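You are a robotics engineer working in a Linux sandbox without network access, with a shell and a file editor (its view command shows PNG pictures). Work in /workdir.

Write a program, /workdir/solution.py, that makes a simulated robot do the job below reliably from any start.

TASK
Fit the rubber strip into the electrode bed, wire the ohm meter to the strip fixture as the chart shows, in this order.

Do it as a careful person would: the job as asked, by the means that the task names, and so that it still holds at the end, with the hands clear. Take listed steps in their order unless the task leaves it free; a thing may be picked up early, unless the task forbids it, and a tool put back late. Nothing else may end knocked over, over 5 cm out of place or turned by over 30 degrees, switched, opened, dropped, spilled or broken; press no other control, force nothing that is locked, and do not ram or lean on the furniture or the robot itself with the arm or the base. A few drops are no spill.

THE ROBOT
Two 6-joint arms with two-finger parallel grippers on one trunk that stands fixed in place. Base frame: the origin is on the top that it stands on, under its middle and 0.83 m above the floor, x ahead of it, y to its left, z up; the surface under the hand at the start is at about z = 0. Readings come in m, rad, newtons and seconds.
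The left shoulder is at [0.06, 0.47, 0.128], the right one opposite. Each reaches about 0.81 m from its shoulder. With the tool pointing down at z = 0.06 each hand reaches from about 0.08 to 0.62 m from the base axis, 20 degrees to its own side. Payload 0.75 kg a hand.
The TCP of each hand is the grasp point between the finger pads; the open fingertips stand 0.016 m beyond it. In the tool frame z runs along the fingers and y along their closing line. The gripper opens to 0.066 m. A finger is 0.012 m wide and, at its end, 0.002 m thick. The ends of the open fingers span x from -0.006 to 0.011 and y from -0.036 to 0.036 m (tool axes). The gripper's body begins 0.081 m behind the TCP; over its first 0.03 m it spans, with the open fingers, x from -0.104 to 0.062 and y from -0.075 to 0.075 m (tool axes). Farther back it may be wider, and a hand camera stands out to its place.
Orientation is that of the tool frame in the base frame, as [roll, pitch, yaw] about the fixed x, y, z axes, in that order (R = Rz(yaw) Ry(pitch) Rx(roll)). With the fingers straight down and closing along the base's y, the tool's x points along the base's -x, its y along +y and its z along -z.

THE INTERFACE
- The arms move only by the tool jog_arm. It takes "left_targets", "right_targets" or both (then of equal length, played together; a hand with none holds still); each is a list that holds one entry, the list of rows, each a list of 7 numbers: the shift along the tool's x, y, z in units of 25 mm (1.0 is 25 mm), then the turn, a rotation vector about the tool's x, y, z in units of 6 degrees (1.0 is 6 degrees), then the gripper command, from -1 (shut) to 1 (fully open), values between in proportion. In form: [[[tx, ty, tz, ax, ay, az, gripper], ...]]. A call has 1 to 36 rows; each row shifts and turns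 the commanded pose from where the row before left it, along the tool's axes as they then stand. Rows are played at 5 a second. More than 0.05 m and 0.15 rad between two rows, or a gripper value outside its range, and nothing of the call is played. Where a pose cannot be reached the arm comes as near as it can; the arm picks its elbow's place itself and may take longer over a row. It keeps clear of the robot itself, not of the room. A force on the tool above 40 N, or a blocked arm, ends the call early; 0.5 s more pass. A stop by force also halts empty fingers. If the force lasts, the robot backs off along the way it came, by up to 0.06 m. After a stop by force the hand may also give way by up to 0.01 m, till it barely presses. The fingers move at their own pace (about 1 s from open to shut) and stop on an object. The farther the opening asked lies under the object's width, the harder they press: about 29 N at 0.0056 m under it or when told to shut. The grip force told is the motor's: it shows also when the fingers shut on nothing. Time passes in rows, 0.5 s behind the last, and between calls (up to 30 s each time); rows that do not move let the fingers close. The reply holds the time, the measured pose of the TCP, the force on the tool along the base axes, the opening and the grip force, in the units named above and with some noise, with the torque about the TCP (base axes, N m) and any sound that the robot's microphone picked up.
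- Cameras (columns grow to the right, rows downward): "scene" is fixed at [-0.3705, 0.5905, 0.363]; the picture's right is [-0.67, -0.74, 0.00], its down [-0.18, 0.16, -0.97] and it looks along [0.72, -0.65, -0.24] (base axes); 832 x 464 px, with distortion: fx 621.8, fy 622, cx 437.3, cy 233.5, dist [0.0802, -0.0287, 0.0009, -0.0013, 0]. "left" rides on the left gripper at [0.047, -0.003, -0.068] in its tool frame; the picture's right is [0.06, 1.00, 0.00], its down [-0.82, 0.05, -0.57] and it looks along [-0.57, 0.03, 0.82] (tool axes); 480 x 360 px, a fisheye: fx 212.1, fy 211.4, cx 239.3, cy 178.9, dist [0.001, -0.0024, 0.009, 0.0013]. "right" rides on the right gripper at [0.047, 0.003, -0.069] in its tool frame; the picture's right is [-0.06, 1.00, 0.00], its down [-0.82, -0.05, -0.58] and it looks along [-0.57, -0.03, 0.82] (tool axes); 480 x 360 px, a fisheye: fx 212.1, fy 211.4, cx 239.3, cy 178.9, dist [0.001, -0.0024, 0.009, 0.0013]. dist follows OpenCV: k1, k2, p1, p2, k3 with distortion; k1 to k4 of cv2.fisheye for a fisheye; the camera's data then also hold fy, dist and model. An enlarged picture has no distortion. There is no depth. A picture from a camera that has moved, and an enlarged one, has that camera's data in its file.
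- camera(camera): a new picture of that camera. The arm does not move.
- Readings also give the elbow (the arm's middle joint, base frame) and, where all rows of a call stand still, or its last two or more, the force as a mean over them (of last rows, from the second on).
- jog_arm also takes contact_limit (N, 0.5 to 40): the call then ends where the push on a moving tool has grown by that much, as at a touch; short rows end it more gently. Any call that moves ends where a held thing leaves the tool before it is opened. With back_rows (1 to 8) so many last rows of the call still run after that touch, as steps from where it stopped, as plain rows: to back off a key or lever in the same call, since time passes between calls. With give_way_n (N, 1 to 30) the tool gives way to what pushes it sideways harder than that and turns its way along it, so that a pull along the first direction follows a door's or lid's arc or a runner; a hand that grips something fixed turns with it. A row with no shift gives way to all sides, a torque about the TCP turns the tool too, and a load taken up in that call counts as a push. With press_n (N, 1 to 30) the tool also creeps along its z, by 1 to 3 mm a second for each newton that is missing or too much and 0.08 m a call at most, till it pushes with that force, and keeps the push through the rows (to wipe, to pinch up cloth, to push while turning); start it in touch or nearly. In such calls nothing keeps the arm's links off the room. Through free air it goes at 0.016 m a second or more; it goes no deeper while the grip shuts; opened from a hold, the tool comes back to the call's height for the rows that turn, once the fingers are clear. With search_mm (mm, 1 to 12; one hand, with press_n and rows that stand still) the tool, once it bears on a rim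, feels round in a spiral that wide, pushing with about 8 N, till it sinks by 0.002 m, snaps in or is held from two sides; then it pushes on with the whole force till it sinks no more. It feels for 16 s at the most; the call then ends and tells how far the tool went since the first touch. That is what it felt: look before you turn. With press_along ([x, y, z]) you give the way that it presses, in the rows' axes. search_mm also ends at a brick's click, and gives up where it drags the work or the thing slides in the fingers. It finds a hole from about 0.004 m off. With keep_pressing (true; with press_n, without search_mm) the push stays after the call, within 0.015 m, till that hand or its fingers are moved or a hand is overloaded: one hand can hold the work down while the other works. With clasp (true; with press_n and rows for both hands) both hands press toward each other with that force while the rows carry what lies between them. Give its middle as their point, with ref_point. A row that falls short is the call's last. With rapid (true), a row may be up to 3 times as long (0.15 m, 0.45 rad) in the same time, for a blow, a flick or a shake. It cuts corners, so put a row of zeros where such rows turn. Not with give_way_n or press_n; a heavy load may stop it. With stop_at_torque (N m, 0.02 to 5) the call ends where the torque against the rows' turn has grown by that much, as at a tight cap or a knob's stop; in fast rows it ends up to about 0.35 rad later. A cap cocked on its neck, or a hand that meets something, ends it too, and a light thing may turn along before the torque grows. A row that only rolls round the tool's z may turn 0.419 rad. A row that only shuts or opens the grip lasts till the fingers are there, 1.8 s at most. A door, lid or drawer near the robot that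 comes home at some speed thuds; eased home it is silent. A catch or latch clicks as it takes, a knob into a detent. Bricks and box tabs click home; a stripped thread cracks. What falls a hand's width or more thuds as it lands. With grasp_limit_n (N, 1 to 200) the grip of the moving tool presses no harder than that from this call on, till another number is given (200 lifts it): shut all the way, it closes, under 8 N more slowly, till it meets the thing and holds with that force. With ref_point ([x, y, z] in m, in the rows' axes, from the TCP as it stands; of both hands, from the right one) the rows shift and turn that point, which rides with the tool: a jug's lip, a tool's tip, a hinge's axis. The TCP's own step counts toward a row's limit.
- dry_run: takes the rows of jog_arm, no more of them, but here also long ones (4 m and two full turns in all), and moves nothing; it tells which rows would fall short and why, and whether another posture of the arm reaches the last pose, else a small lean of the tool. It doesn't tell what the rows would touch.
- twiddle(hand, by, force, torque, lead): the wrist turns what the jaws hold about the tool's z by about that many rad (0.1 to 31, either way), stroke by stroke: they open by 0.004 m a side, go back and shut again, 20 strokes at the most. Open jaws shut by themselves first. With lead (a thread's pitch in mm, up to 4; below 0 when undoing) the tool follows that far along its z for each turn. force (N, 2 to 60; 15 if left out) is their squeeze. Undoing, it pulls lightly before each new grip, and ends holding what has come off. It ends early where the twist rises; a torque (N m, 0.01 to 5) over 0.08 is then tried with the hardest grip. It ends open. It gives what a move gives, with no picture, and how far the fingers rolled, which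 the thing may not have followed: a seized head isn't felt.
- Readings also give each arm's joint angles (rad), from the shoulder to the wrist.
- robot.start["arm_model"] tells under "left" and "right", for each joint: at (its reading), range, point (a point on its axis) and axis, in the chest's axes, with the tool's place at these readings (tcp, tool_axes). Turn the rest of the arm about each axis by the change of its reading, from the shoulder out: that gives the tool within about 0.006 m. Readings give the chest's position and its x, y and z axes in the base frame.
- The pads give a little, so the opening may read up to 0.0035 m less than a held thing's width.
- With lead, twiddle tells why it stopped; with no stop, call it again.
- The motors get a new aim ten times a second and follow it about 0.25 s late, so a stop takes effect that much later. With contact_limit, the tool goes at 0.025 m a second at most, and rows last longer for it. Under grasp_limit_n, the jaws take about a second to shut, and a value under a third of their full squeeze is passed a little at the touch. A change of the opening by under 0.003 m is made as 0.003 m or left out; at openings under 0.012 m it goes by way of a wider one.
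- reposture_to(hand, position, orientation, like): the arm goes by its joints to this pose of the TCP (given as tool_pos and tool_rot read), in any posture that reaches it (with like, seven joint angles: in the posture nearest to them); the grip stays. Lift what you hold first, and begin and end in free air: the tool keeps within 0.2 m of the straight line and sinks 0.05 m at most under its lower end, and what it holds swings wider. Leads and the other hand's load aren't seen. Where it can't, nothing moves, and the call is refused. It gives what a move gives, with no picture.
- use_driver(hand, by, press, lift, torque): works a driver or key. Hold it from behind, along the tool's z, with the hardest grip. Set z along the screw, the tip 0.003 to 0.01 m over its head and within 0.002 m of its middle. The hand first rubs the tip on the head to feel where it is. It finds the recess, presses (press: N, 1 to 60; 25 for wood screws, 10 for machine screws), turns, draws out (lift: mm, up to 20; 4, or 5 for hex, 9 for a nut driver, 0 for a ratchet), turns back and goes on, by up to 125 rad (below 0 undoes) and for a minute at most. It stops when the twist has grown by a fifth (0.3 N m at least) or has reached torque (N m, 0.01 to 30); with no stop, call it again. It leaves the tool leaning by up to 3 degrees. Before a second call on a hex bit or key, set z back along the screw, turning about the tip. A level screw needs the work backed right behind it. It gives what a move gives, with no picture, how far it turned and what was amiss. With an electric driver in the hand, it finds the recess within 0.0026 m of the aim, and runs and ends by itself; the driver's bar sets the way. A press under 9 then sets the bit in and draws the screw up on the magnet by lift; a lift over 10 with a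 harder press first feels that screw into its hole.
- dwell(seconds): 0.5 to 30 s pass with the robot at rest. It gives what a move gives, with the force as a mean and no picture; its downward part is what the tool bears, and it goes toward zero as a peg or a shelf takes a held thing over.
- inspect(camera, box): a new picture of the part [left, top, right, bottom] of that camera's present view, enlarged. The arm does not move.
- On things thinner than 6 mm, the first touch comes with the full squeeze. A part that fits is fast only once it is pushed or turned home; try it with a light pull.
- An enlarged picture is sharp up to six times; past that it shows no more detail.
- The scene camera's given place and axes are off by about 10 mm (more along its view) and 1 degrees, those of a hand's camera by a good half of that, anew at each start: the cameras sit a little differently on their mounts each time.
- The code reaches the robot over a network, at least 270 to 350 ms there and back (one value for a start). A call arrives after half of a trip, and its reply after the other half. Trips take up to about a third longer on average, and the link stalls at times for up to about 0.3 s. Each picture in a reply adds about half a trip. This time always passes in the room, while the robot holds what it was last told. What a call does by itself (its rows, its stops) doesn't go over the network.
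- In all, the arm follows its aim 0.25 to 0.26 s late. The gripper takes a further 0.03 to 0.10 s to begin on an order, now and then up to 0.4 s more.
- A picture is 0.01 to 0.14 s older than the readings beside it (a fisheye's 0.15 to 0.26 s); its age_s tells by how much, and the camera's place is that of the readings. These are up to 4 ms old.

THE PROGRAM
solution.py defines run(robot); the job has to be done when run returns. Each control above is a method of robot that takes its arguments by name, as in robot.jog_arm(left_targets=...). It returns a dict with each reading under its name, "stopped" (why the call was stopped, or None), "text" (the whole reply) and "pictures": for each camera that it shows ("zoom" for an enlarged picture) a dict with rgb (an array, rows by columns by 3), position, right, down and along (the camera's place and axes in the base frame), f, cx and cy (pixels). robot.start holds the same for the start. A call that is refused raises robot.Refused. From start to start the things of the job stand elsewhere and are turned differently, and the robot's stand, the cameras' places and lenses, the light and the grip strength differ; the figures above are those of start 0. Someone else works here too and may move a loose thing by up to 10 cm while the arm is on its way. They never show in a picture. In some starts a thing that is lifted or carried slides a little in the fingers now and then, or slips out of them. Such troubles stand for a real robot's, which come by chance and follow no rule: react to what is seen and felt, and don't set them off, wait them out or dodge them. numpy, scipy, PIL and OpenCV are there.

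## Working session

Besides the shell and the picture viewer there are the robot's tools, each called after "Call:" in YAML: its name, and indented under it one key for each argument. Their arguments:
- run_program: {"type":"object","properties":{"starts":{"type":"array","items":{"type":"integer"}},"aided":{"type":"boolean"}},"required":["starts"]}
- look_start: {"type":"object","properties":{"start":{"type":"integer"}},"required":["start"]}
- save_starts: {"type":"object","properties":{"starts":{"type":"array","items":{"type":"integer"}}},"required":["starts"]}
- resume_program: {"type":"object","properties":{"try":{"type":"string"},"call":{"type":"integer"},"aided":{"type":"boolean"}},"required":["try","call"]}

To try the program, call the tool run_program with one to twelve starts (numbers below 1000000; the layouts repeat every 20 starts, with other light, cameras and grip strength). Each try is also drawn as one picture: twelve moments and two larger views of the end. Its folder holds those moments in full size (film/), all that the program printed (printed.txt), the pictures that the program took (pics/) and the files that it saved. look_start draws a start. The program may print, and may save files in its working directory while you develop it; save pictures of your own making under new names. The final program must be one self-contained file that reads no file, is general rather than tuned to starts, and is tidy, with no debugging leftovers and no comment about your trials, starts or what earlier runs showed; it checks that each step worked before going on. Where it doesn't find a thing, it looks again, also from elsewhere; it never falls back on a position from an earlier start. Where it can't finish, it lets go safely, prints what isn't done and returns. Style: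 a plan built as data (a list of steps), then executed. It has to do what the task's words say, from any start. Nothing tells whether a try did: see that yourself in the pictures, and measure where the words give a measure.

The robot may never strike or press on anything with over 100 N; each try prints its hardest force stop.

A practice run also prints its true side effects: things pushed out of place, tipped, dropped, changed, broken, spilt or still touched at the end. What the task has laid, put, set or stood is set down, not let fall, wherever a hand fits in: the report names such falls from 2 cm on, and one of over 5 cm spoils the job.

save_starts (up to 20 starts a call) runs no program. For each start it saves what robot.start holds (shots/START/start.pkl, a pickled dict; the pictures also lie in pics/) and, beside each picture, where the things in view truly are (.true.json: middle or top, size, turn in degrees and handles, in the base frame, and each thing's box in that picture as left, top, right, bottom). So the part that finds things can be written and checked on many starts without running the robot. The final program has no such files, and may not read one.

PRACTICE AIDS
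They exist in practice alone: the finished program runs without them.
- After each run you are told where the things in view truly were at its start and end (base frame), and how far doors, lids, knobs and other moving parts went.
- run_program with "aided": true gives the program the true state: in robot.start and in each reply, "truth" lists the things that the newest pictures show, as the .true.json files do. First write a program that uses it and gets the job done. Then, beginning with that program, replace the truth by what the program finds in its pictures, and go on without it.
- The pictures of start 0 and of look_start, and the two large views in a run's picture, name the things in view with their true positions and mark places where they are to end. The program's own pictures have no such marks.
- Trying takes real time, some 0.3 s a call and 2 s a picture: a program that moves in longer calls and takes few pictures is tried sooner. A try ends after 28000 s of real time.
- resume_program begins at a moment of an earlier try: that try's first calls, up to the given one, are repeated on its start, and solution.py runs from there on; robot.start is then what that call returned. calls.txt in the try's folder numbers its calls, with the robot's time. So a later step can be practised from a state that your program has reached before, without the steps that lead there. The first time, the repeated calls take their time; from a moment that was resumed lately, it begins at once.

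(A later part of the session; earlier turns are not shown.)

```bash
cd /workdir && cat p5_arm.py
```

```text
# ---------------------------------------------------------------- arms

JOINTS = [0, 1, 3, 4, 5, 6]  # the readings' third joint is fixed
FULL_OPENING = 0.066


class Chain:
    """An arm's kinematics as its motors know it."""

    def __init__(self, start, side):
        model, chest = start["arm_model"][side], np.array(start["chest position"])
        self.zero = np.array(model["at"])[JOINTS]
        self.low, self.high = np.array(model["range"])[JOINTS].T
        self.points = np.array(model["point"])[JOINTS] + chest
        self.axes = unit(np.array(model["axis"])[JOINTS])
        self.tool = pose(model["tcp"] + chest, squared(np.array(model["tool_axes"]).T))

    def forward(self, joints):
        """The tool's pose, and its Jacobian in the base's axes."""
        T, points, axes = np.eye(4), [], []
        for point, axis, angle in zip(self.points, self.axes, joints - self.zero):
            points.append(apply(T, point))
            axes.append(T[:3, :3] @ axis)
            R = turn(axis * angle)
            T = T @ pose(point - R @ point, R)
        T = T @ self.tool
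        return T, np.c_[np.cross(axes, T[:3, 3] - points), axes].T

    def solve(self, goal, joints):
        for _ in range(60):
            T, jacobian = self.forward(joints)
            miss = np.r_[goal[:3, 3] - T[:3, 3], turn_vector(goal[:3, :3] @ T[:3, :3].T)]
            if np.abs(miss).max() < 1e-5:
                return joints
            step = np.linalg.solve(jacobian.T @ jacobian + 1e-6 * np.eye(6), jacobian.T @ miss)
            joints = joints + step * min(1.0, 0.3 / np.abs(step).max())
        raise Trouble("a pose is out of reach")


def read_pose(reply, side):
    return pose(reply[side + "_tool_pos"], Rotation.from_euler("xyz", reply[side + "_tool_rot"]).as_matrix())


class Arm:
    """One arm. Its poses are true ones: `errors` holds what its readings are off by."""

    # joint offsets, shift of the arm's foot, shift and turn of the camera on its mount
    ERRORS = np.r_[np.array([1, 0.6, 1, 4, 4, 5]) * DEG, [5 * MM] * 3, [2 * MM] * 3, [0.5 * DEG] * 3]
    LAG = np.array([2.0, 12.0, 5.5, 5.0, 4.0, 2.0]) * 1e-3  # friction holds each joint this far behind its aim
    STIFFNESS = np.array([67.0, 230.0, 270.0, 75.0, 190.0, 7.5])  # N m per rad

    def __init__(self, start, side):
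        self.side, self.sign = side, 1 if side == "left" else -1
        self.chain = Chain(start, side)
        self.lens = Picture(start["pictures"][side])
        self.read_mount = inv(read_pose(start, side)) @ self.lens.read_eye
        self.mount = self.read_mount
        self.errors = np.zeros(len(self.ERRORS))
        self.note(start)
        self.home, self.aim, self.grip = self.joints, read_pose(start, side), 1.0
        self.slack = np.zeros(6)  # the aim that would leave each joint just where it is, less its reading

    def note(self, reply):
        joints = np.array(reply[self.side + "_joint angles"])[JOINTS]
        T, jacobian = self.chain.forward(joints)
        self.joints = joints + np.linalg.pinv(jacobian[:3]) @ (reply[self.side + "_tool_pos"] - T[:3, 3])
        self.opening = reply[self.side + "_opening"]
        self.force = np.array(reply[self.side + "_contact_force"])

    def eye_at(self, joints, errors):
        flange = shifted(self.chain.forward(joints + errors[:6])[0], errors[6:9])
        return flange @ self.mount @ step_pose(errors[9:])

    def tool_at(self, joints):
        return self.eye_at(joints, self.errors) @ inv(self.mount)

    @property
    def tool(self):
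        return self.tool_at(self.joints)

    def joints_for(self, tool, seed):
        flange = tool @ self.mount @ inv(step_pose(self.errors[9:])) @ inv(self.mount)
        return self.chain.solve(shifted(flange, -self.errors[6:9]), seed + self.errors[:6]) - self.errors[:6]

    def set_opening(self, opening):
        self.grip = float(np.clip(2 * opening / FULL_OPENING - 1, -1, 1))

    def posture(self, tool):
        """The joints for a pose, with the wrist's roll within half a turn."""
        joints = self.joints_for(tool, self.home)
        return np.r_[joints[:5], wrap(joints[5])]

    def reaches(self, tool):
        """Whether the arm gets to this pose, and somewhat above and beyond it."""
        beyond = shifted(tool, 0.025 * unit((tool[:3, 3] - self.chain.points[0]) * [1, 1, 0]) + 0.04 * Z)
        try:
            joints, _ = self.posture(tool), self.posture(beyond)
        except Trouble:
            return False
        return min((joints - self.chain.low).min(), (self.chain.high - joints).min()) > 2 * DEG

    def rows_for(self, start, goal, pace):
        swing = np.linalg.norm(step_between(start, goal)[3:])
        if swing > 1.0:
            swing = max(swing, np.abs(self.posture(goal) - self.posture(start)).max())
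        return int(max(np.linalg.norm(goal[:3, 3] - start[:3, 3]) / pace, swing / min(0.11, 6 * pace))) + 1

    def route(self, goals, counts):
        """The joints, row by row, along straight lines through these poses. Wide turns go the wrist's way round."""
        path, T = [self.joints], self.tool
        for goal, count in zip(goals, counts):
            swing, first = turn_vector(T[:3, :3].T @ goal[:3, :3]), path[-1]
            wide = np.linalg.norm(swing) > 2.0
            last = self.posture(goal) if wide else None
            for share in np.arange(1, count + 1) / count:
                axes = self.tool_at(first + share * (last - first))[:3, :3] if wide else T[:3, :3] @ turn(share * swing)
                path.append(self.joints_for(pose(T[:3, 3] + share * (goal - T)[:3, 3], axes), path[-1]))
            T = goal

    def aims_for(self, path):
        """What to ask of the motors so that, in spite of friction, the joints follow a path."""
        aims, lead = [], np.zeros(6)
        for before, joints in zip(path, path[1:]):
            moving = np.abs(joints - before) > 4e-4
            lead = np.where(moving, np.sign(joints - before), lead)
            aims.append(joints + self.slack + lead * self.LAG)
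        return aims

    def run_up(self, start, near, end):
        """Aims that draw back to one pose and pass through the next two with every joint sliding one way.

        Friction then errs in the same way each time. Also gives the joints that are meant at the end.
        """
        start, near, end = (self.joints_for(T, self.joints) for T in (start, near, end))
        way = np.sign(end - start)
        start = near - way * np.maximum(np.abs(near - start), 0.004)
        lead = self.slack + way * self.LAG
        back = self.slack - way * self.LAG
        forth = [*np.linspace(start, near, 4), *np.linspace(near, end, 3)[1:], end]
        return [start + back] * 2 + [joints + lead for joints in forth], end

    def strain(self, point, force):
        """How far each joint's aim has to lead for the hand to press with this force at that point."""
        T, jacobian = self.chain.forward(self.joints + self.errors[:6])
        return jacobian.T @ np.r_[force, np.cross(point - self.tool[:3, 3], force)] / self.STIFFNESS

    def rows_to(self, aims, rapid=False):
        rows = []
        for joints in aims:
            step = step_between(self.aim, self.chain.forward(joints)[0])
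            length = max(np.linalg.norm(step[:3]) / 0.048, np.linalg.norm(step[3:]) / 0.145)
            count = int(length / (3 if rapid else 1)) + 1
            start = self.aim
            for k in range(1, count + 1):
                part = step_between(self.aim, start @ step_pose(step * k / count))
                rows.append([*map(float, part[:3] / 0.025), *map(float, part[3:] / (6 * DEG)), self.grip])
                self.aim = self.aim @ step_pose(part)
        return rows

    def still_rows(self, count):
        return [[0.0] * 6 + [self.grip]] * count

    def learn_slack(self, path):
        """Update the slack from where a free move along this path came to rest."""
        behind = self.chain.solve(self.aim, self.joints) - self.joints
        moved, last = self.joints - path[0], path[-1] - path[max(0, len(path) - 3)]
        sliding = (np.abs(moved) > 1.5e-3) & (np.abs(last) > 4e-4)
        gain = np.clip(0.4 + np.abs(path[-1] - path[0]).max() * 3, 0.4, 1.0)
        self.slack = np.where(sliding, self.slack + gain * (behind - np.sign(last) * self.LAG - self.slack),
                              self.slack + 0.7 * (np.clip(self.slack, behind - self.LAG, behind + self.LAG) - self.slack))

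    def veil(self):
        """For each finger, three planes through the camera that bound its outline."""
        planes = []
        for side in (1, -1):
            outline = apply(inv(self.mount), finger_outline(self.opening, side))
            normals = unit(np.cross(outline[:-1], outline[1:]))
            within = outline[[0, 3]].mean(0)
            planes.append(-normals * np.sign(normals @ within)[:, None])
        return planes


class Rig:
    """Both arms, their cameras, and what is known of the arms' errors and of the boxes' places."""

    VIEW_NOISE = spread(0.7, 0.25)  # what the error model leaves unexplained in a camera's pose

    def __init__(self, robot):
        self.robot = robot
        self.left, self.right = self.arms = [Arm(robot.start, side) for side in ("left", "right")]
        self.boxes = {"fixture": np.zeros(4), "meter": np.zeros(4)}  # x, y, z, yaw
        box_spread = [0, 0, 0.3 * MM, 0]
        self.cov = np.diag(np.r_[Arm.ERRORS, Arm.ERRORS, box_spread, box_spread] ** 2)

    # ---- moving

    def note(self, reply):
        for arm in self.arms:
            arm.note(reply)
        return reply

    def play(self, rows, may_stop=False, **options):
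        """Play rows, given per arm, in as few calls as they fit in."""
        length = max(map(len, rows.values()))
        rows = {arm: own + arm.still_rows(length - len(own)) for arm, own in rows.items()}
        for first in range(0, length, 36):
            targets = {arm.side + "_targets": [own[first:first + 36]] for arm, own in rows.items()}
            reply = self.note(self.robot.jog_arm(**targets, **options))
            if reply["stopped"]:
                for arm in self.arms:
                    arm.aim = read_pose(reply, arm.side)
                if may_stop:
                    break
                raise Trouble(reply["stopped"])
        return reply

    def move(self, goals, pace=0.03, rest=2):
        """Move arms in step, each through as many poses; pace is the longest way in a row."""
        counts = np.max([[arm.rows_for(*leg, pace) for leg in zip([arm.tool, *poses], poses)]
                         for arm, poses in goals.items()], 0)
        paths = {arm: arm.route(poses, counts) for arm, poses in goals.items()}
        self.play({arm: arm.rows_to(arm.aims_for(path)) + arm.still_rows(rest) for arm, path in paths.items()})
        for arm, path in paths.items():
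            arm.learn_slack(path)

    def run_up(self, goals, learn=0.0):
        """Each arm runs up through its three poses; learn is the share of the miss that goes into its slack."""
        plans = {arm: arm.run_up(*poses) for arm, poses in goals.items()}
        self.play({arm: arm.rows_to(aims) for arm, (aims, _) in plans.items()})
        for arm, (_, end) in plans.items():
            arm.slack = arm.slack + learn * (end - arm.joints)

    def ease(self, arms):
        """Let these arms stop pushing."""
        self.play({arm: arm.rows_to([arm.joints + arm.slack]) + arm.still_rows(1) for arm in arms})

    def set_jaws(self, openings):
        for arm, opening in openings.items():
            arm.set_opening(opening)
        self.play({arm: arm.still_rows(4) for arm in openings})

    # ---- looking

    def look(self, arm, points=None, margin=8):
        """A picture from this hand; enlarged on these points if any are given."""
        if points is None:
            data = self.robot.camera(camera=arm.side)["pictures"][arm.side]
        else:
            uv = arm.lens.project(apply(inv(arm.tool @ arm.mount), points))
            size = np.array([arm.lens.width, arm.lens.height])
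            half = np.clip(np.ptp(uv, axis=0).max() / 2 + margin, 40, 150)
            middle = np.clip((uv.min(0) + uv.max(0)) / 2, half, size - half)
            box = [int(v) for v in np.r_[middle - half, middle + half]]
            data = self.robot.inspect(camera=arm.side, box=box)["pictures"]["zoom"]
        picture = Picture(data)
        picture.joints = arm.chain.solve(picture.read_eye @ inv(arm.read_mount), arm.joints)
        picture.eye = arm.eye_at(picture.joints, arm.errors)
        picture.veil = arm.veil()
        return picture

    def box(self, name):
        return level(self.boxes[name][:3], self.boxes[name][3])

    def expect_box(self, arm, picture, name):
        """Where a box should lie in the camera's frame, and how that depends on all that is estimated."""
        def seen(errors, box):
            return inv(arm.eye_at(picture.joints, errors)) @ level(box[:3], box[3])
        count, box = len(Arm.ERRORS), self.boxes[name]
        T, jacobian = seen(arm.errors, box), np.zeros((6, len(self.cov)))
        for k, nudge in enumerate(1e-5 * np.eye(count)):
            jacobian[:, self.arms.index(arm) * count + k] = step_between(T, seen(arm.errors + nudge, box)) / 1e-5
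        for k, nudge in enumerate(1e-5 * np.eye(4)):
            column = 2 * count + 4 * list(self.boxes).index(name) + k
            jacobian[:, column] = step_between(T, seen(arm.errors, box + nudge)) / 1e-5
        return T, jacobian, jacobian @ self.cov @ jacobian.T + self.VIEW_NOISE

    def correct(self, picture, arm, step, jacobian, cov, remaining):
        """A Kalman update from a fit that moved an expected pose by step and left that covariance."""
        gain = self.cov @ jacobian.T @ np.linalg.inv(cov)
        change = gain @ step
        self.cov = self.cov - gain @ (cov - remaining) @ gain.T
        count = len(Arm.ERRORS)
        for k, each in enumerate(self.arms):
            each.errors = each.errors + change[k * count:(k + 1) * count]
        for k, name in enumerate(self.boxes):
            self.boxes[name] = self.boxes[name] + change[2 * count + 4 * k:][:4]
        picture.eye = arm.eye_at(picture.joints, arm.errors)

    def doubt(self, name, shift_mm, turn_deg):
        """Allow for a box having moved."""
        first = 2 * len(Arm.ERRORS) + 4 * list(self.boxes).index(name)
        self.cov[first:first + 4, first:first + 4] += np.diag([shift_mm * MM, shift_mm * MM, 0, turn_deg * DEG]) ** 2

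    def first_sight(self, arm, picture, name, T):
        """Take in a box that was found, at T in the camera's frame, with nothing to go by."""
        found = picture.eye @ T
        self.boxes[name] = np.r_[found[:2, 3], 0, yaw_of(found)]
        self.doubt(name, 100, 20)
        expected, jacobian, cov = self.expect_box(arm, picture, name)
        remaining = np.linalg.inv(np.linalg.inv(cov) + np.linalg.inv(spread(2, 1)))
        step = remaining @ np.linalg.solve(spread(2, 1), step_between(expected, T))
        self.correct(picture, arm, step, jacobian, cov, remaining)

    def sight(self, arm, picture, name, shape=None):
        """Fit a known box in a picture and learn from it; gives its pose as this picture shows it, or None."""
        expected, jacobian, cov = self.expect_box(arm, picture, name)
        fit = fit_shape(picture, whiteness(picture.rgb), shape or box_shape(name), expected, cov)
        if fit.share < 0.5 or fit.count < 25:
            return None
        self.correct(picture, arm, step_between(expected, fit.T), jacobian, cov, fit.cov)
        return picture.eye @ fit.T

    def find_fingers(self, arm):
        """Measure where the camera sits relative to the fingers."""
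        outline = np.vstack([finger_outline(arm.opening, side) for side in (1, -1)])
        picture = self.look(arm, apply(arm.tool, outline), margin=22)
        picture.veil = []
        fit = fit_shape(picture, picture.rgb.mean(-1), fingers_shape(arm.opening), inv(arm.read_mount),
                        spread(5, 0.6))
        if fit.share > 0.75:
            arm.mount = inv(fit.T)
        return fit.share > 0.75
```

```bash
cd /workdir && sed -n 1,300p p6_job.py
```

```text
# ---------------------------------------------------------------- the things of the job

FINGERTIP = FINGER[1:3] * [1, 0, 1]
PADS_GIVE = 1.1 * MM  # the opening reads this much under a held thing's width

# Points on the underside of a hand (tool frame): rail, knuckles, camera, fingers.
HAND = np.array([*product(range(-35, 41, 25), range(-75, 76, 5), [-79]), *product([-28, 0, 28], [-41, 41], [-50]),
                 *product([40, 62], [-10, 10], [-62]), *product([-2, 9], [-14, 14], [15])]) * MM


class Thing:
    """A loose thing, the arm that handles it, and its `seat`: its pose on its box when it is home.

    `place` is where it was last seen at rest, `held` its pose in the hand. It is `placed` from being
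    brought to its seat on, and `home` once a picture has shown it right in.
    """

    def __init__(self, name, arm, colour, box, seat):
        self.name, self.arm, self.colour, self.box, self.seat = name, arm, colour, box, seat
        self.place = self.held = None
        self.placed = self.home = False

    @property
    def carried(self):
        return self.arm.tool @ self.held

    def hand_for(self, T):
        """The hand's pose that brings the held thing to T."""
        return T @ inv(self.held)

    def bodies(self, T):
        return [apply(T, part) for part in self.PARTS]

    def fit(self, picture, guesses):
        """Its pose as a picture shows it, near one of some (pose, covariance); None if its outline isn't there."""
        tone, best = tone_of(picture, self.colour), None
        for expected, cov in guesses:
            fit = fit_shape(picture, tone, self.shape, inv(picture.eye) @ expected, cov)
            if fit.count > 25 and fit.share > (best.share + 0.03 if best else 0.65):
                best = fit
            if best and best.share > 0.9:
                break
        return picture.eye @ best.T if best else None


class Strip(Thing):
    WIDTH, OPENING, HEIGHTS = 0.020, 0.038, (0.019, 0.004, 0.065)
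    PARTS, TEMPLATE = [STRIP], STRIP_TEMPLATE
    SPAN = corners([-56, -16, -3], [56, 16, 3]) * MM
    LYING, SEATED = spread([8, 4, 6], [4, 3, 5]), spread([2, 0.7, 2], [1, 2, 0.7])

    def __init__(self, arm):
        super().__init__("strip", arm, "black", "fixture", level(BED - Z * 1.4 * MM, 90 * DEG))

    def shape(self, eye):
        """The rubber is narrower in a grip."""
        return strip_shape(eye, self.WIDTH if self.held is None else self.arm.opening + PADS_GIVE)

    def grasps(self):
        """Poses for the hand that takes it, the best first."""
        middle, yaw = self.place[:3, 3], yaw_of(self.place) % np.pi
        depth = 4 * MM if 0.015 < middle[2] < 0.03 else 1.5 * MM
        for lean, heading in product((0, 8, -8), (yaw, yaw - np.pi)):
            yield hand_pose(middle - Z * depth, heading, 15 * DEG, lean * DEG) @ pose(-FINGERTIP.mean(0))

    @staticmethod
    def is_home(offset):
        """Whether both ends are down, given its pose relative to its seat."""
        ends = apply(offset, [[0.05, 0, 0], [-0.05, 0, 0]])
        return np.abs(offset[:2, 3]).max() < 2.5 * MM and ends[:, 2].max() < 2.5 * MM


class Plug(Thing):
    WIDTH, OPENING, HEIGHTS = 0.012, 0.026, (0.012,)
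    PARTS, TEMPLATE = [PLUG_BODY, PLUG_PIN, PLUG_RELIEF, PLUG_CORD], PLUG_TEMPLATE
    SPAN = corners([-46, -10, -6], [20, 10, 6]) * MM
    LYING, SEATED = spread([4, 4, 6], [4, 4, 5]), spread([3, 0.7, 0.2], [10, 1, 1.5])
    shape = staticmethod(plug_shape)

    def __init__(self, arm, colour, box, socket):
        seat = pose(SOCKET_PLACES[SOCKETS[box].index(socket)])
        super().__init__(f"{colour} plug for {socket}", arm, colour, box, seat)

    def grasps(self):
        """Poses for the hand that takes it, the best first."""
        middle, yaw = apply(self.place, [-18 * MM, 0, 0]), yaw_of(self.place)
        choices = product([0] if self.placed else np.arange(-20, 21, 4), np.arange(-20, 21, 5))
        for skew, lean in sorted(choices, key=lambda choice: np.abs(choice).sum()):
            hand = hand_pose([0, 0, 0], yaw + skew * DEG, 20 * DEG, lean * DEG)
            tips = apply(hand, FINGERTIP)
            if self.placed:
                yield shifted(hand, middle - tips.mean(0) + hand[:3, 2] * 4 * MM)
            else:
                lowest = tips[:, 2].min() - abs(np.sin(lean * DEG)) * self.OPENING / 2
                yield shifted(hand, middle - np.r_[tips.mean(0)[:2], lowest + 5.3 * MM])

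    @staticmethod
    def is_home(offset):
        return offset[0, 3] > -2.2 * MM


# ---------------------------------------------------------------- the job

# The chart: each lead's socket on the meter and on the fixture.
WIRING = {"red": ("FORCE +", "A"), "yellow": ("SENSE +", "B"), "green": ("GUARD", "E"), "blue": ("SENSE -", "C"),
          "black": ("FORCE -", "D")}


class Job:
    SETBACKS = 10  # how often a step may start over

    # Views of a box: place before it (mm, y outward), yaw, tilt, roll.
    FRONT_VIEW = ([-30, 0, 118], 0, 35, 0)
    BOX_VIEWS = [([-70, 0, 120], 0, 40, 0), ([-70, 90, 130], -40, 35, 0), ([-70, 10, 170], 20, 5, 0),
                 ([-60, 20, 140], 0, 30, -25)]
    CROSS_VIEW = ([-100, 0, 140], -40, 35, 0)  # toward the other hand's box
    # Places (x, y outward, z) to look over the table from.
    LOOKOUTS = [(0.17, 0.22, 0.22), (0.26, 0.26, 0.22), (0.2, 0.1, 0.2), (0.34, 0.2, 0.24), (0.14, 0.14, 0.16)]

    def __init__(self, robot):
        self.rig = rig = Rig(robot)
        self.works_on = {rig.left: "meter", rig.right: "fixture"}
        self.strip = Strip(rig.right)
        self.leads = {colour: [Plug(rig.left, colour, "meter", ours), Plug(rig.right, colour, "fixture", theirs)]
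                      for colour, (ours, theirs) in WIRING.items()}
        self.things = [self.strip, *sum(self.leads.values(), [])]
        self.lost = set(self.works_on.values())  # the boxes whose places aren't known
        self.due = []

    def install(self, things):
        """Bring these things home, and any earlier ones that have come loose; start over after a setback."""
        self.due.append(things)
        setbacks = 0
        while True:
            left = next(filter(None, ([thing for thing in group if not thing.home] for group in self.due)), None)
            if left is None:
                return
            try:
                if self.lost:
                    self.put_down(self.in_hand())
                    self.find_boxes()
                (self.advance_strip if left[0] is self.strip else self.advance_lead)(left)
            except (Trouble, self.rig.robot.Refused) as trouble:
                setbacks += 1
                if setbacks > self.SETBACKS:
                    raise
                print("Starting over:", trouble)
                self.take_stock()

    def in_hand(self):
        return [thing for thing in self.things if thing.held is not None]

    def take_stock(self):
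        self.rig.note(self.rig.robot.dwell(seconds=1.0))
        for thing in self.in_hand():
            if thing.arm.opening < thing.WIDTH / 2:
                thing.held = None
                thing.place = thing.place if thing.placed else None

    # ---- the boxes

    def find_boxes(self):
        rig = self.rig
        for x, y, z in [(0.22, 0.05, 0.2), (0.18, 0.11, 0.22), (0.18, -0.01, 0.22), (0.24, 0.05, 0.16)]:
            for arm in rig.arms:
                arm.set_opening(FULL_OPENING)
            rig.move({arm: [raised(arm.tool, 0.14), hand_pose([x, y + 0.13 * arm.sign, z], 0, 42 * DEG)]
                      for arm in rig.arms})
            for arm, name in self.works_on.items():
                if name in self.lost and (arm.mount is not arm.read_mount or rig.find_fingers(arm)):
                    picture = rig.look(arm)
                    found = find_box(picture, name)
                    if found is not None:
                        rig.first_sight(arm, picture, name, found)
                        rig.sight(arm, picture, name)
                        self.lost.remove(name)
            if not self.lost:
                return
        raise Trouble("the " + " and the ".join(self.lost) + " can't be found")

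    def view_pose(self, arm, view):
        place, yaw, tilt, roll = view
        place = apply(self.rig.box(self.works_on[arm]), np.multiply(place, [MM, MM * arm.sign, MM]))
        return hand_pose(place, yaw * DEG * arm.sign, tilt * DEG, roll * DEG * arm.sign)

    def look_at(self, arm, name):
        depth, half, height = BOX_SIZE[name]
        return self.rig.look(arm, apply(self.rig.box(name), corners([0, -half, 0], [depth / 3, half, height])))

    def calibrate(self):
        rig, names = self.rig, list(self.works_on.values())
        for view in [*self.BOX_VIEWS, self.CROSS_VIEW]:
            rig.move({arm: [self.view_pose(arm, view)] for arm in rig.arms})
            for arm, name in zip(rig.arms, names[::-1] if view is self.CROSS_VIEW else names):
                rig.sight(arm, self.look_at(arm, name), name)

    def seat_of(self, thing, box=None):
        return (self.rig.box(thing.box) if box is None else box) @ thing.seat

    def sight(self, arm, picture, shape=None):
        """The pose of this arm's box as a picture shows it past the things that are on it or in the hand."""
        name, hand = self.works_on[arm], picture.eye @ inv(arm.mount)
        bodies = [body for thing in self.things if thing.arm is arm and (thing.placed or thing.held is not None)
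                  for body in thing.bodies(self.seat_of(thing) if thing.held is None else hand @ thing.held)]
        rest = picture.hiding(bodies)
        box = self.rig.sight(arm, rest, name, shape)
        if box is None and shape is None:
            self.rig.doubt(name, 8, 3)
            box = self.rig.sight(arm, rest, name)
        if box is None:
            self.lost.add(name)
            raise Trouble(f"the {name} isn't where it was")
        picture.eye = rest.eye
        return box

    def review(self, arms):
        """Look at these arms' boxes from the front, and note which things are right home in them."""
        for arm in arms:
            arm.set_opening(FULL_OPENING)
        self.travel({arm: self.view_pose(arm, self.FRONT_VIEW) for arm in arms})
        amiss = []
        for arm in arms:
            things = [thing for thing in self.things if thing.arm is arm and thing.placed]
            front = apply(self.rig.box(self.works_on[arm]), corners([-0.04, -0.08, 0.02], [0, 0.08, 0.04]))
            picture = self.rig.look(arm, np.vstack([front, *(apply(self.seat_of(t), t.SPAN) for t in things)]))
            box = self.sight(arm, picture)
            for thing in things:
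                seat = self.seat_of(thing, box)
                thing.place = thing.fit(picture, [(seat, thing.SEATED), (seat, 9 * thing.SEATED)])
                thing.home = thing.place is not None and thing.is_home(inv(seat) @ thing.place)
                thing.placed = thing.home or thing.place is not None and thing is not self.strip
                amiss += [thing.name] * (not thing.home)
        if amiss:
            raise Trouble("not right home: " + ", ".join(amiss))

    def room(self, hand):
        """How far a hand in this pose stays from the boxes."""
        gaps = []
        for name, (depth, half, height) in BOX_SIZE.items():
            points = apply(inv(self.rig.box(name)) @ hand, HAND)
            gaps.append(np.linalg.norm(points - np.clip(points, [0, -half, -1], [depth, half, height]), axis=1).min())
        return min(gaps)

    def travel(self, goals, lowest=0.07):
        """Move hands to these poses, keeping as low as the boxes allow."""
        routes = {}
        for arm, goal in goals.items():
            for height in np.arange(lowest, 0.18, 0.02):
                route = [raised(arm.tool, height), raised(goal, height), goal]
                across = arm.route(route[:2], [3, 10])[3:]
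                if min(self.room(arm.tool_at(joints)) for joints in across) > 0.015:
                    break
            routes[arm] = route
        self.rig.move(routes)

    def park(self, arms):
        """Take these hands out of the way."""
        rests = {arm: hand_pose([0.2, 0.34 * arm.sign, 0.22]) for arm in arms}
        rests = {arm: rest for arm, rest in rests.items() if np.linalg.norm((arm.tool - rest)[:3, 3]) > 0.03}
        if rests:
            self.travel(rests)

    # ---- finding, taking and leaving loose things

    def spot(self, thing, picture, middle, size):
        """Where a picture suggests that the thing lies, within a square round a place; the best first."""
        found = find_flat(picture, thing.colour, thing.TEMPLATE, middle, (size, size), 0.45)
        feet = [arm.chain.points[0][:2] for arm in self.rig.arms]
        return [T for _, T in found if np.linalg.norm(T[:2, 3] - feet, axis=1).min() > 0.13]

    def look_out(self, arms, lookout):
        """A picture from each of these hands, high over the table, and the middle of what it shows."""
        between = np.mean([box[1] for box in self.rig.boxes.values()]) / 3
        places = {arm: np.multiply(lookout, [1, arm.sign, 1]) + Y * between for arm in arms}
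        for arm in arms:
            arm.set_opening(FULL_OPENING)
        self.travel({arm: hand_pose(place) for arm, place in places.items()})
        return [(arm, self.rig.look(arm), place * [1, 1, 0] + X * 0.04) for arm, place in places.items()]

    def measure(self, thing, arm, place):
        """Look closely with a hand at a place where the thing seems to lie; gives its pose, or None."""
        picture = self.rig.look(arm, apply(place, thing.SPAN), margin=20)
        guesses = [place] if thing.placed else [*self.spot(thing, picture, place[:3, 3], 0.2)[:2], place]
        guesses = [(guess, thing.LYING) for guess in guesses if not self.is_taken(thing, guess)]
        T = thing.fit(picture, guesses)
        return T if T is not None and -0.005 < T[2, 3] < 0.11 else None

    def is_taken(self, thing, T):
        """Whether what lies at T is another thing, already in its seat."""
        return any(other.placed and other is not thing and other.colour == thing.colour
                   and np.linalg.norm((T - self.seat_of(other))[:2, 3]) < 0.025 for other in self.things)

    def search(self, things):
        """Find loose things of one kind, looking from one place after another."""
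        found, kind = [], things[0]
        for lookout in self.LOOKOUTS:
            for arm, picture, middle in self.look_out(self.rig.arms, lookout):
                for height in kind.HEIGHTS:
                    for guess in self.spot(kind, picture, middle + Z * height, 0.5)[:3]:
                        if len(found) < len(things) and not self.is_taken(kind, guess) \
```

```bash
cd /workdir && sed -n 301,600p p6_job.py; cat dbg.py; cat build.sh; cat solution.py
```

```text
                                and all(np.linalg.norm((guess - T)[:2, 3]) > 0.04 for T in found):
                            T = self.measure(kind, arm, guess)
                            if T is not None and all(np.linalg.norm((T - other)[:2, 3]) > 0.01 for other in found):
                                found.append(T)
            if len(found) == len(things):
                break
        if not found:
            raise Trouble(f"the {kind.name} can't be found")
        if len(found) < len(things):
            things = [min(things, key=lambda thing: np.linalg.norm(found[0][:3, 3] - thing.arm.chain.points[0]))]
        for thing, T in zip(things, sorted(found, key=lambda T: -T[1, 3])):
            thing.place = T

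    def first_clear(self, arm, hands):
        """The index of the first of these poses that the arm reaches clear of the boxes."""
        for k, hand in enumerate(hands):
            if self.room(hand) > 4 * MM and arm.reaches(hand):
                return k
        raise Trouble(f"there is no room for the {arm.side} hand")

    def grasp_of(self, thing):
        hands = list(thing.grasps())
        return hands[self.first_clear(thing.arm, hands)]

    def grasp(self, things):
        """Look at things from just above, go down and shut the fingers on them."""
        rig = self.rig
        for thing in things:
            thing.arm.set_opening(thing.OPENING)
        for _ in range(3):
            hands = {thing.arm: self.grasp_of(thing) for thing in things}
            self.travel({arm: shifted(hand, Z * 0.03) for arm, hand in hands.items()})
            for thing in things:
                thing.place = self.measure(thing, thing.arm, thing.place)
                if thing.place is None:
                    thing.placed = False
                    raise Trouble(f"the {thing.name} isn't where it was")
            steps = np.array([step_between(hands[thing.arm], self.grasp_of(thing)) for thing in things])
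            if np.abs(steps[:, :3]).max() < 0.015 and np.abs(steps[:, 3:]).max() < 15 * DEG:
                break
        hands = {thing.arm: self.grasp_of(thing) for thing in things}
        rig.move({arm: [shifted(hand, Z * 0.018), shifted(hand, Z * 0.007)] for arm, hand in hands.items()}, pace=0.012)
        for _ in range(3):
            rig.run_up({arm: [shifted(hand, Z * up) for up in (0.007, 0.002, 0)] for arm, hand in hands.items()}, 0.6)
            hands = {arm: hand for arm, hand in hands.items()
                     if (np.abs(arm.tool - hand)[:3, 3] > [2.5 * MM, 2.5 * MM, 1.2 * MM]).any()}
            if not hands:
                break
        rig.set_jaws({thing.arm: 0.0 for thing in things})
        for thing in things:
            thing.held = inv(thing.arm.tool) @ thing.place

    def take(self, things):
        """Pick up these things, or one of them where both hands can't work at once; gives those taken."""
        if any(thing.place is None for thing in things):
            self.search(things)
        things = [thing for thing in things if thing.place is not None]
        if np.ptp([thing.place[1, 3] for thing in things]) < 0.2:
            things = things[:1]
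        self.park(set(self.rig.arms) - {thing.arm for thing in things})
        self.grasp(things)
        self.rig.move({thing.arm: [shifted(thing.arm.tool, Z * 0.025)] for thing in things}, pace=0.015)
        for thing in things:
            self.view_held(thing)
        return things

    def check_grip(self, thing):
        if thing.arm.opening < thing.WIDTH / 2:
            raise Trouble(f"the {thing.name} isn't in the fingers")
        if abs(thing.arm.opening - thing.WIDTH + 1.5 * MM) > 3 * MM:
            self.put_down([thing])
            raise Trouble(f"the {thing.name} sits badly in the fingers")

    def view_held(self, thing, more=np.zeros((0, 3))):
        """Measure how a thing sits in the fingers; gives the picture, which also shows the further points."""
        self.check_grip(thing)
        if thing is self.strip and thing.held[0, 0] > 0:
            thing.held, thing.place = (T @ level([0, 0, 0], np.pi) for T in (thing.held, thing.place))
        picture = self.rig.look(thing.arm, np.vstack([apply(thing.carried, thing.SPAN), more]))
        hand = picture.eye @ inv(thing.arm.mount)
        T = thing.fit(picture, [(hand @ thing.held, cov) for cov in (spread([3, 1.5, 2], 4), spread([7, 4, 4], 12))])
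        if T is None:
            self.put_down([thing])
            raise Trouble(f"the {thing.name} can't be made out in the fingers")
        thing.held = inv(hand) @ T
        return picture

    def release(self, things):
        self.rig.ease([thing.arm for thing in things])
        self.rig.set_jaws({thing.arm: thing.WIDTH + 0.011 for thing in things})
        backs = {thing.arm: thing.arm.tool @ pose(-Z * 0.02) for thing in things}
        for thing in things:
            thing.place, thing.held = thing.carried, None
        self.rig.move({arm: [back, shifted(back, Z * 0.015)] for arm, back in backs.items()}, pace=0.015, rest=0)

    def put_down(self, things):
        """Let go of things: in their seats if they have got there, else where they were taken from."""
        hands = {thing.arm: thing.hand_for(thing.place) for thing in things if not thing.placed}
        if hands:
            self.travel({arm: shifted(hand, Z * 0.015) for arm, hand in hands.items()})
            self.rig.move({arm: [hand] for arm, hand in hands.items()}, pace=0.006)
        if things:
            self.release(things)

    # ---- the strip

    def lay_strip(self):
        rig, strip = self.rig, self.strip
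        beside = apply(rig.box("fixture"), [0.03, -0.21, 0])
        self.travel({strip.arm: hand_pose(beside + [-0.08, 0, 0.2])})
        strip.place = next(iter(self.spot(strip, rig.look(strip.arm), beside + Z * strip.HEIGHTS[0], 0.4)), None)
        self.install([strip])

    def advance_strip(self, things):
        if not self.strip.placed:
            if self.strip.held is None:
                self.take(things)
            self.nest_strip(self.aim_strip())
            self.strip.placed = True
        self.put_down(self.in_hand())
        self.review([self.strip.arm])

    def aim_strip(self):
        """Measure the strip against the fixture's plain top, then the bed from right above it; gives its seat."""
        rig, strip, arm = self.rig, self.strip, self.strip.arm
        self.travel({arm: strip.hand_for(self.seat_of(strip) @ pose([0, -0.033, 0.02]))}, lowest=0.10)
        self.view_held(strip)
        seat = self.seat_of(strip)
        rig.move({arm: [strip.hand_for(shifted(seat, Z * 0.018))]}, pace=0.015)
        self.check_grip(strip)
        rig.doubt("fixture", 2, 0.5)
        picture = rig.look(arm, apply(seat, corners([-0.07, -0.045, -0.02], [0.06, 0.045, 0])))
        return self.seat_of(strip, self.sight(arm, picture, box_shape("fixture", 3)))

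    def nest_strip(self, seat):
        """Dip one corner of the strip into the bed, draw it against the walls there, and level it."""
        rig, strip, arm = self.rig, self.strip, self.strip.arm
        corner = np.array([-50, -10, -3]) * MM

        def hand(shift, roll, pitch, yaw):
            axes = turn(Z * yaw * DEG) @ turn(-Y * pitch * DEG) @ turn(X * roll * DEG)
            return strip.hand_for(seat @ pose(np.multiply(shift, MM) + corner, axes) @ pose(-corner))

        def follow(stages):
            """Each stage: the corner's shift from its seat (mm), the strip's turn (degrees), the push (N) and its point."""
            aims = arm.aims_for(arm.route([hand(shift, *angles) for shift, angles, _, _ in stages], [2] * len(stages)))
            leads = [arm.strain(apply(seat, corner * [end, 1, 1]), seat[:3, :3] @ push) for *_, push, end in stages]
            leads = [mean for before, lead in zip([0, *leads], leads) for mean in ((before + lead) / 2, lead)]
            rig.play({arm: arm.rows_to(np.add(aims, leads)) + arm.still_rows(1)})
            return (inv(seat) @ strip.carried)[:3, 3]

        for _ in range(4):
            rig.run_up({arm: [hand([4, 3, up], 11, 5, 0) for up in (15, 10, 7.5)]}, 0.6)
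            if np.abs(apply(inv(seat) @ strip.carried, corner) - corner - np.array([4, 3, 7.5]) * MM).max() < 1.5 * MM:
                break
        nested = follow([([4, 3, 0], (11, 5, 0), [0, 0, 0], 1), ([-1, 3, 0], (11, 5, 0), [-1, 0, 0], 1),
                         ([-1, 1, 0], (11, 5, 1), [-2, -1.5, 0], 1), ([-1, 1, 0], (11, 0, 1), [-2, -1.5, 0], 1),
                         ([-1, -1, 0], (11, 0, 0), [-2, -2.5, 0], 0), ([-1, -1, 0], (0, 0, 0), [-2, -2.5, -1], 0),
                         ([0, 0, -1], (0, 0, 0), [0, 0, -1], 0)])
        tugged = follow([([1, 1, 0], (0, 0, 0), [3.5, 3, 0], 0)])
        follow([([0, 0, 0], (0, 0, 0), [0, 0, 0], 0)])
        self.note_nest(nested, tugged)
        if np.abs([nested, tugged]).max() > 3.5 * MM:
            raise Trouble("the strip hasn't gone into the bed")

    def note_nest(self, *a):
        pass

    # ---- the leads

    def survey_leads(self):
        for arm, picture, middle in self.look_out(self.rig.arms, self.LOOKOUTS[0]):
            for plug in sum(self.leads.values(), []):
                if plug.arm is arm:
                    plug.place = next(iter(self.spot(plug, picture, middle + [-0.04, 0, plug.HEIGHTS[0]], 0.32)), None)

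    def wire(self, colour):
        self.install(self.leads[colour])

    def advance_lead(self, plugs):
        held = self.in_hand()
        loose = [plug for plug in plugs if plug.placed]
        if loose and not held:
            self.park(set(self.rig.arms) - {plug.arm for plug in loose})
            self.grasp(loose)
            held = loose
        held = held or self.take(plugs)
        outside = [plug for plug in held if not plug.placed]
        if outside:
            self.park(set(self.rig.arms) - {plug.arm for plug in held})
            self.enter(self.aim_plugs(outside))
        inside = [plug for plug in held if plug.placed]
        for plug in inside:
            self.push(plug)
        self.put_down(inside)
        if len(inside) < len(held):
            raise Trouble(f"the {held[0].colour} lead doesn't find its socket")
        self.review([plug.arm for plug in plugs])

    def hand_at(self, plug, socket, depth_mm):
        """The hand's pose with the plug's pin that deep in a socket."""
        return plug.hand_for(socket @ pose(X * (depth_mm * MM - PIN)))

    def tip(self, plug, socket):
        return apply(inv(socket) @ plug.carried, X * PIN)

    def aim_plugs(self, plugs):
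        """Bring held plugs before their sockets, and measure each with its socket in one picture."""
        rig = self.rig
        for plug in plugs:
            seats = [pose(plug.seat[:3, 3], turn(-X * plug.arm.sign * roll * DEG)) for roll in (0, 10, 20, -10, 30)]
            plug.seat = seats[self.first_clear(plug.arm, (plug.hand_for(rig.box(plug.box) @ seat) for seat in seats))]
        self.travel({p.arm: raised(self.hand_at(p, self.seat_of(p), -40), 0.065) for p in plugs}, lowest=0.06)
        for plug in plugs:
            self.check_grip(plug)
            self.sight(plug.arm, self.look_at(plug.arm, plug.box))
        sockets = {plug: self.seat_of(plug) for plug in plugs}
        rig.move({p.arm: [self.hand_at(p, s, -17)] for p, s in sockets.items()}, pace=0.015, rest=0)
        rig.run_up({p.arm: [self.hand_at(p, s, depth) for depth in (-19, -13, -9)] for p, s in sockets.items()}, 1.0)
        for plug in plugs:
            picture = self.view_held(plug, apply(sockets[plug], [Z * 0.012]))
            sockets[plug] = self.seat_of(plug, self.sight(plug.arm, picture, socket_shape(plug.seat[:3, 3])))
        return sockets

    def enter(self, sockets):
        """Peck lightly at the sockets, allowing for each miss, until the pins are in."""
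        aims = dict(sockets)
        for _ in range(8):
            self.rig.run_up({p.arm: [self.hand_at(p, s, depth) for depth in (-7, -1, 5)] for p, s in aims.items()})
            for plug in list(aims):
                self.check_grip(plug)
                tip = self.tip(plug, sockets[plug])
                if tip[0] > 1.5 * MM and np.linalg.norm(tip[1:]) < 1.5 * MM:
                    self.press(plug, 7 * MM - tip[0], 3, 0)
                if self.tip(plug, sockets[plug])[0] > 4 * MM:
                    plug.placed, plug.place = True, plug.carried
                    del aims[plug]
                else:
                    aims[plug] = aims[plug] @ pose(tip * [0, -0.6, -0.6])
            if not aims:
                return
        self.rig.move({p.arm: [self.hand_at(p, s, -15)] for p, s in aims.items()}, pace=0.01)

    def press(self, plug, ahead, force, relief):
        """One stroke along the socket: the aim goes that far ahead and leads by the force, then by the relief."""
        arm, seat = plug.arm, self.seat_of(plug)
        goal = arm.joints_for(shifted(arm.tool, seat[:3, 0] * ahead), arm.joints)
        rest = goal + arm.slack + np.sign(goal - arm.joints) * arm.LAG
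        strain = arm.strain(seat[:3, 3], seat[:3, 0])
        rows = arm.rows_to([rest + strain * force] * 2 + [rest + strain * relief], rapid=True)
        return self.rig.play({arm: rows}, may_stop=True, rapid=True)

    def push(self, plug):
        """Push a plug that is in its socket, harder each time, until it snaps home or its box gives way."""
        seat = self.seat_of(plug)
        for force in (14, 16, 18, 20, 23, 26):
            ahead = max(14 * MM - self.tip(plug, seat)[0], 1.5 * MM)
            reply = self.press(plug, ahead, force, 5)
            if "snap" in str(reply.get("heard")) or self.tip(plug, seat)[0] > PIN + 2 * MM:
                break
        self.rig.ease([plug.arm])
        self.rig.doubt(plug.box, 2, 0.7)

    # ---- the end

    def clear_hands(self):
        self.put_down(self.in_hand())
        self.park(self.rig.arms)


PLAN = [
    ("find the meter and the fixture", Job.find_boxes),
    ("calibrate the arms", Job.calibrate),
    ("fit the strip into the electrode bed", Job.lay_strip),
    ("look over the leads", Job.survey_leads),
    *[(f"wire {ours} to {theirs} with the {colour} lead", Job.wire, colour) for colour, (ours, theirs) in WIRING.items()],
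    ("clear the hands", Job.clear_hands),
]


def run(robot):
    job = Job(robot)
    for k, (_, step, *arguments) in enumerate(PLAN):
        try:
            step(job, *arguments)
        except (Trouble, robot.Refused) as trouble:
            print(f"Giving up: {trouble}. Not done:", "; ".join(name for name, *_ in PLAN[k:-1]))
            job.take_stock()
            job.clear_hands()
            return
    print("The strip is in its bed and all five leads are plugged in.")
"""practice wrapper: logs every call and draws every fit"""
import sys, pickle, os, time, cv2, numpy as np
sys.path.insert(0,'/workdir')
import main as M
from dev import Rec
np.set_printoptions(precision=2,suppress=True,linewidth=200)
LOG=None; NF=[0]; CLOCK=[0,0]
def log(*a):
    global LOG
    if LOG is None: LOG=open('log.txt','w')
    print(f'[{CLOCK[1]} {CLOCK[0]:.0f}s]',*a,file=LOG,flush=True)
def overlay(pic,shape,T,text='',sc=1):
    im=pic.rgb[...,::-1].astype(np.uint8); im=cv2.resize(im,None,fx=sc,fy=sc,interpolation=cv2.INTER_CUBIC)
    E=M.edges_in_view(pic,shape,T)
    for u in pic.project(M.apply(T,E[:,:3])): cv2.circle(im,tuple(int(v) for v in ((u+.5)*sc-.5)*16),14,(255,0,255),-1,cv2.LINE_AA,4)
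    im=im[::-1,::-1].copy(); cv2.putText(im,text,(25,14),0,.45,(0,255,0),1); return im
_fit=M.fit_shape
def fit_shape(pic,tone,shape,expected,cov,*a,**k):
    f=_fit(pic,tone,shape,expected,cov,*a,**k); NF[0]+=1
    os.makedirs('fits',exist_ok=True); name=shape.__qualname__.split('.')[0]; d=M.step_between(expected,f.T)
    cv2.imwrite(f'fits/{NF[0]:03d}_{name}.jpg',overlay(pic,shape,f.T,f'{NF[0]} c{CLOCK[1]} {f.share:.2f} {f.count}'))
    log(f'  fit {NF[0]} {name} share {f.share:.2f} n {f.count} d',d[:3]*1000,d[3:]/M.DEG,'sd',np.sqrt(np.diag(f.cov))[:3]*1000,np.sqrt(np.diag(f.cov))[3:]/M.DEG)
    return f
class Rec2(Rec):
    def __getattr__(s,n):
        fn=Rec.__getattr__(s,n)
        def call(**k):
            r=fn(**k); CLOCK[1]+=1; CLOCK[0]=r.get('clock',CLOCK[0]); s.last=r
            if 'truth' in r: s.truth=r['truth']
            extra=[l for l in r['text'].split('\n') if n not in('camera','inspect') and not l.startswith(('clock','left_','right_','chest','left joints','right joints'))]
            extra=[l for l in extra if not l.startswith(('stops so far','heard: snap'))]
            if extra or r.get('stopped'): log('  !',n,r.get('stopped'),extra)
            return r
        return call
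def hook(robot):
    M.fit_shape=fit_shape; r=Rec2(robot); r.truth=robot.start.get('truth'); return r
def keep(job,name,**more):
    rig=job.rig; saved=dict(rig.__dict__)
    rig.__dict__={k:v for k,v in saved.items() if k!='robot' and not callable(v)}
    pickle.dump(({k:v for k,v in job.__dict__.items() if not callable(v)},more,CLOCK[1]),open(name+'.pkl','wb'))
    rig.__dict__=saved
    log('checkpoint',name,CLOCK[1]); print('checkpoint',name,CLOCK[1])
def restore(robot,path):
    d,more,n=pickle.load(open(path,'rb')); job=M.Job.__new__(M.Job); job.__dict__.update(d); job.rig.robot=robot; CLOCK[1]=n
    return job,more
SHOTS=[]
def shot(rig,arm,tag,pts=None,**more):
    pic=rig.look(arm,pts); os.makedirs('sh',exist_ok=True)
    pickle.dump(dict(pic=pic,mount=arm.mount,opening=arm.opening,truth=rig.robot.truth,**more),open(f'sh/{CLOCK[1]:03d}_{tag}.pkl','wb'))
    cv2.imwrite(f'sh/{CLOCK[1]:03d}_{tag}.jpg',pic.rgb[::-1,::-1,::-1].astype(np.uint8))
    return pic
def tr(robot,n): return [(t.get('centre',t.get('top')),t['yaw'],t.get('tilt')) for t in (robot.truth or []) if n in t['name']]
def trace(job):
    import builtins
    M.print=lambda *a: (log('PRINT',*a),builtins.print(*a))
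    def wrap(name,after=None,before=True):
        f=getattr(job,name)
        def g(*a,**k):
            if before: log('>',name,*[getattr(x,'name',getattr(x,'side',x)) for y in a for x in (y if isinstance(y,(list,dict,set)) else [y]) if not isinstance(x,np.ndarray)])
            r=f(*a,**k)
            if after: after(r,*a)
            return r
        setattr(job,name,g)
    for n in 'search grasp aim_strip nest_strip advance_lead aim_plugs enter release review'.split():
        if hasattr(job,n): wrap(n)
    wrap('press',lambda r,p,d,f,*a: log('  press',p.name,f,'ahead %.1f'%(d*1000),'tip',job.tip(p,job.seat_of(p))*1000,'F',p.arm.force,r.get('heard'),r['stopped'] and r['stopped'][:70]),False)
    job.note_nest=lambda *a: log('  nest',*[x*1000 for x in a])
    for t in job.things:
        def is_home(o,t=t,f=type(t).is_home):
            v=step_between(np.eye(4),o); log('  home?',t.name,f(o),v[:3]*1000,v[3:]/M.DEG); return f(o)
        t.is_home=is_home
    ru=job.rig.run_up
    def run_up(goals,*a):
        ru(goals,*a); log('  run_up',*[f'{arm.side} {(arm.tool-g[2])[:3,3]*1000} F {arm.force}' for arm,g in goals.items()])
    job.rig.run_up=run_up
from main import step_between
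def whole(robot):
    import traceback
    robot=hook(robot); init=M.Job.__init__
    def traced(job,r): init(job,r); trace(job)
    M.Job.__init__=traced
    try: M.run(robot)
    except Exception: log(traceback.format_exc()); print('CRASH',traceback.format_exc()[-300:])
#!/bin/bash
cd /workdir; cat p[0-9]_*.py > main.py
import sys; sys.path.insert(0,'/workdir')
from dbg import whole
def run(robot): whole(robot)
```

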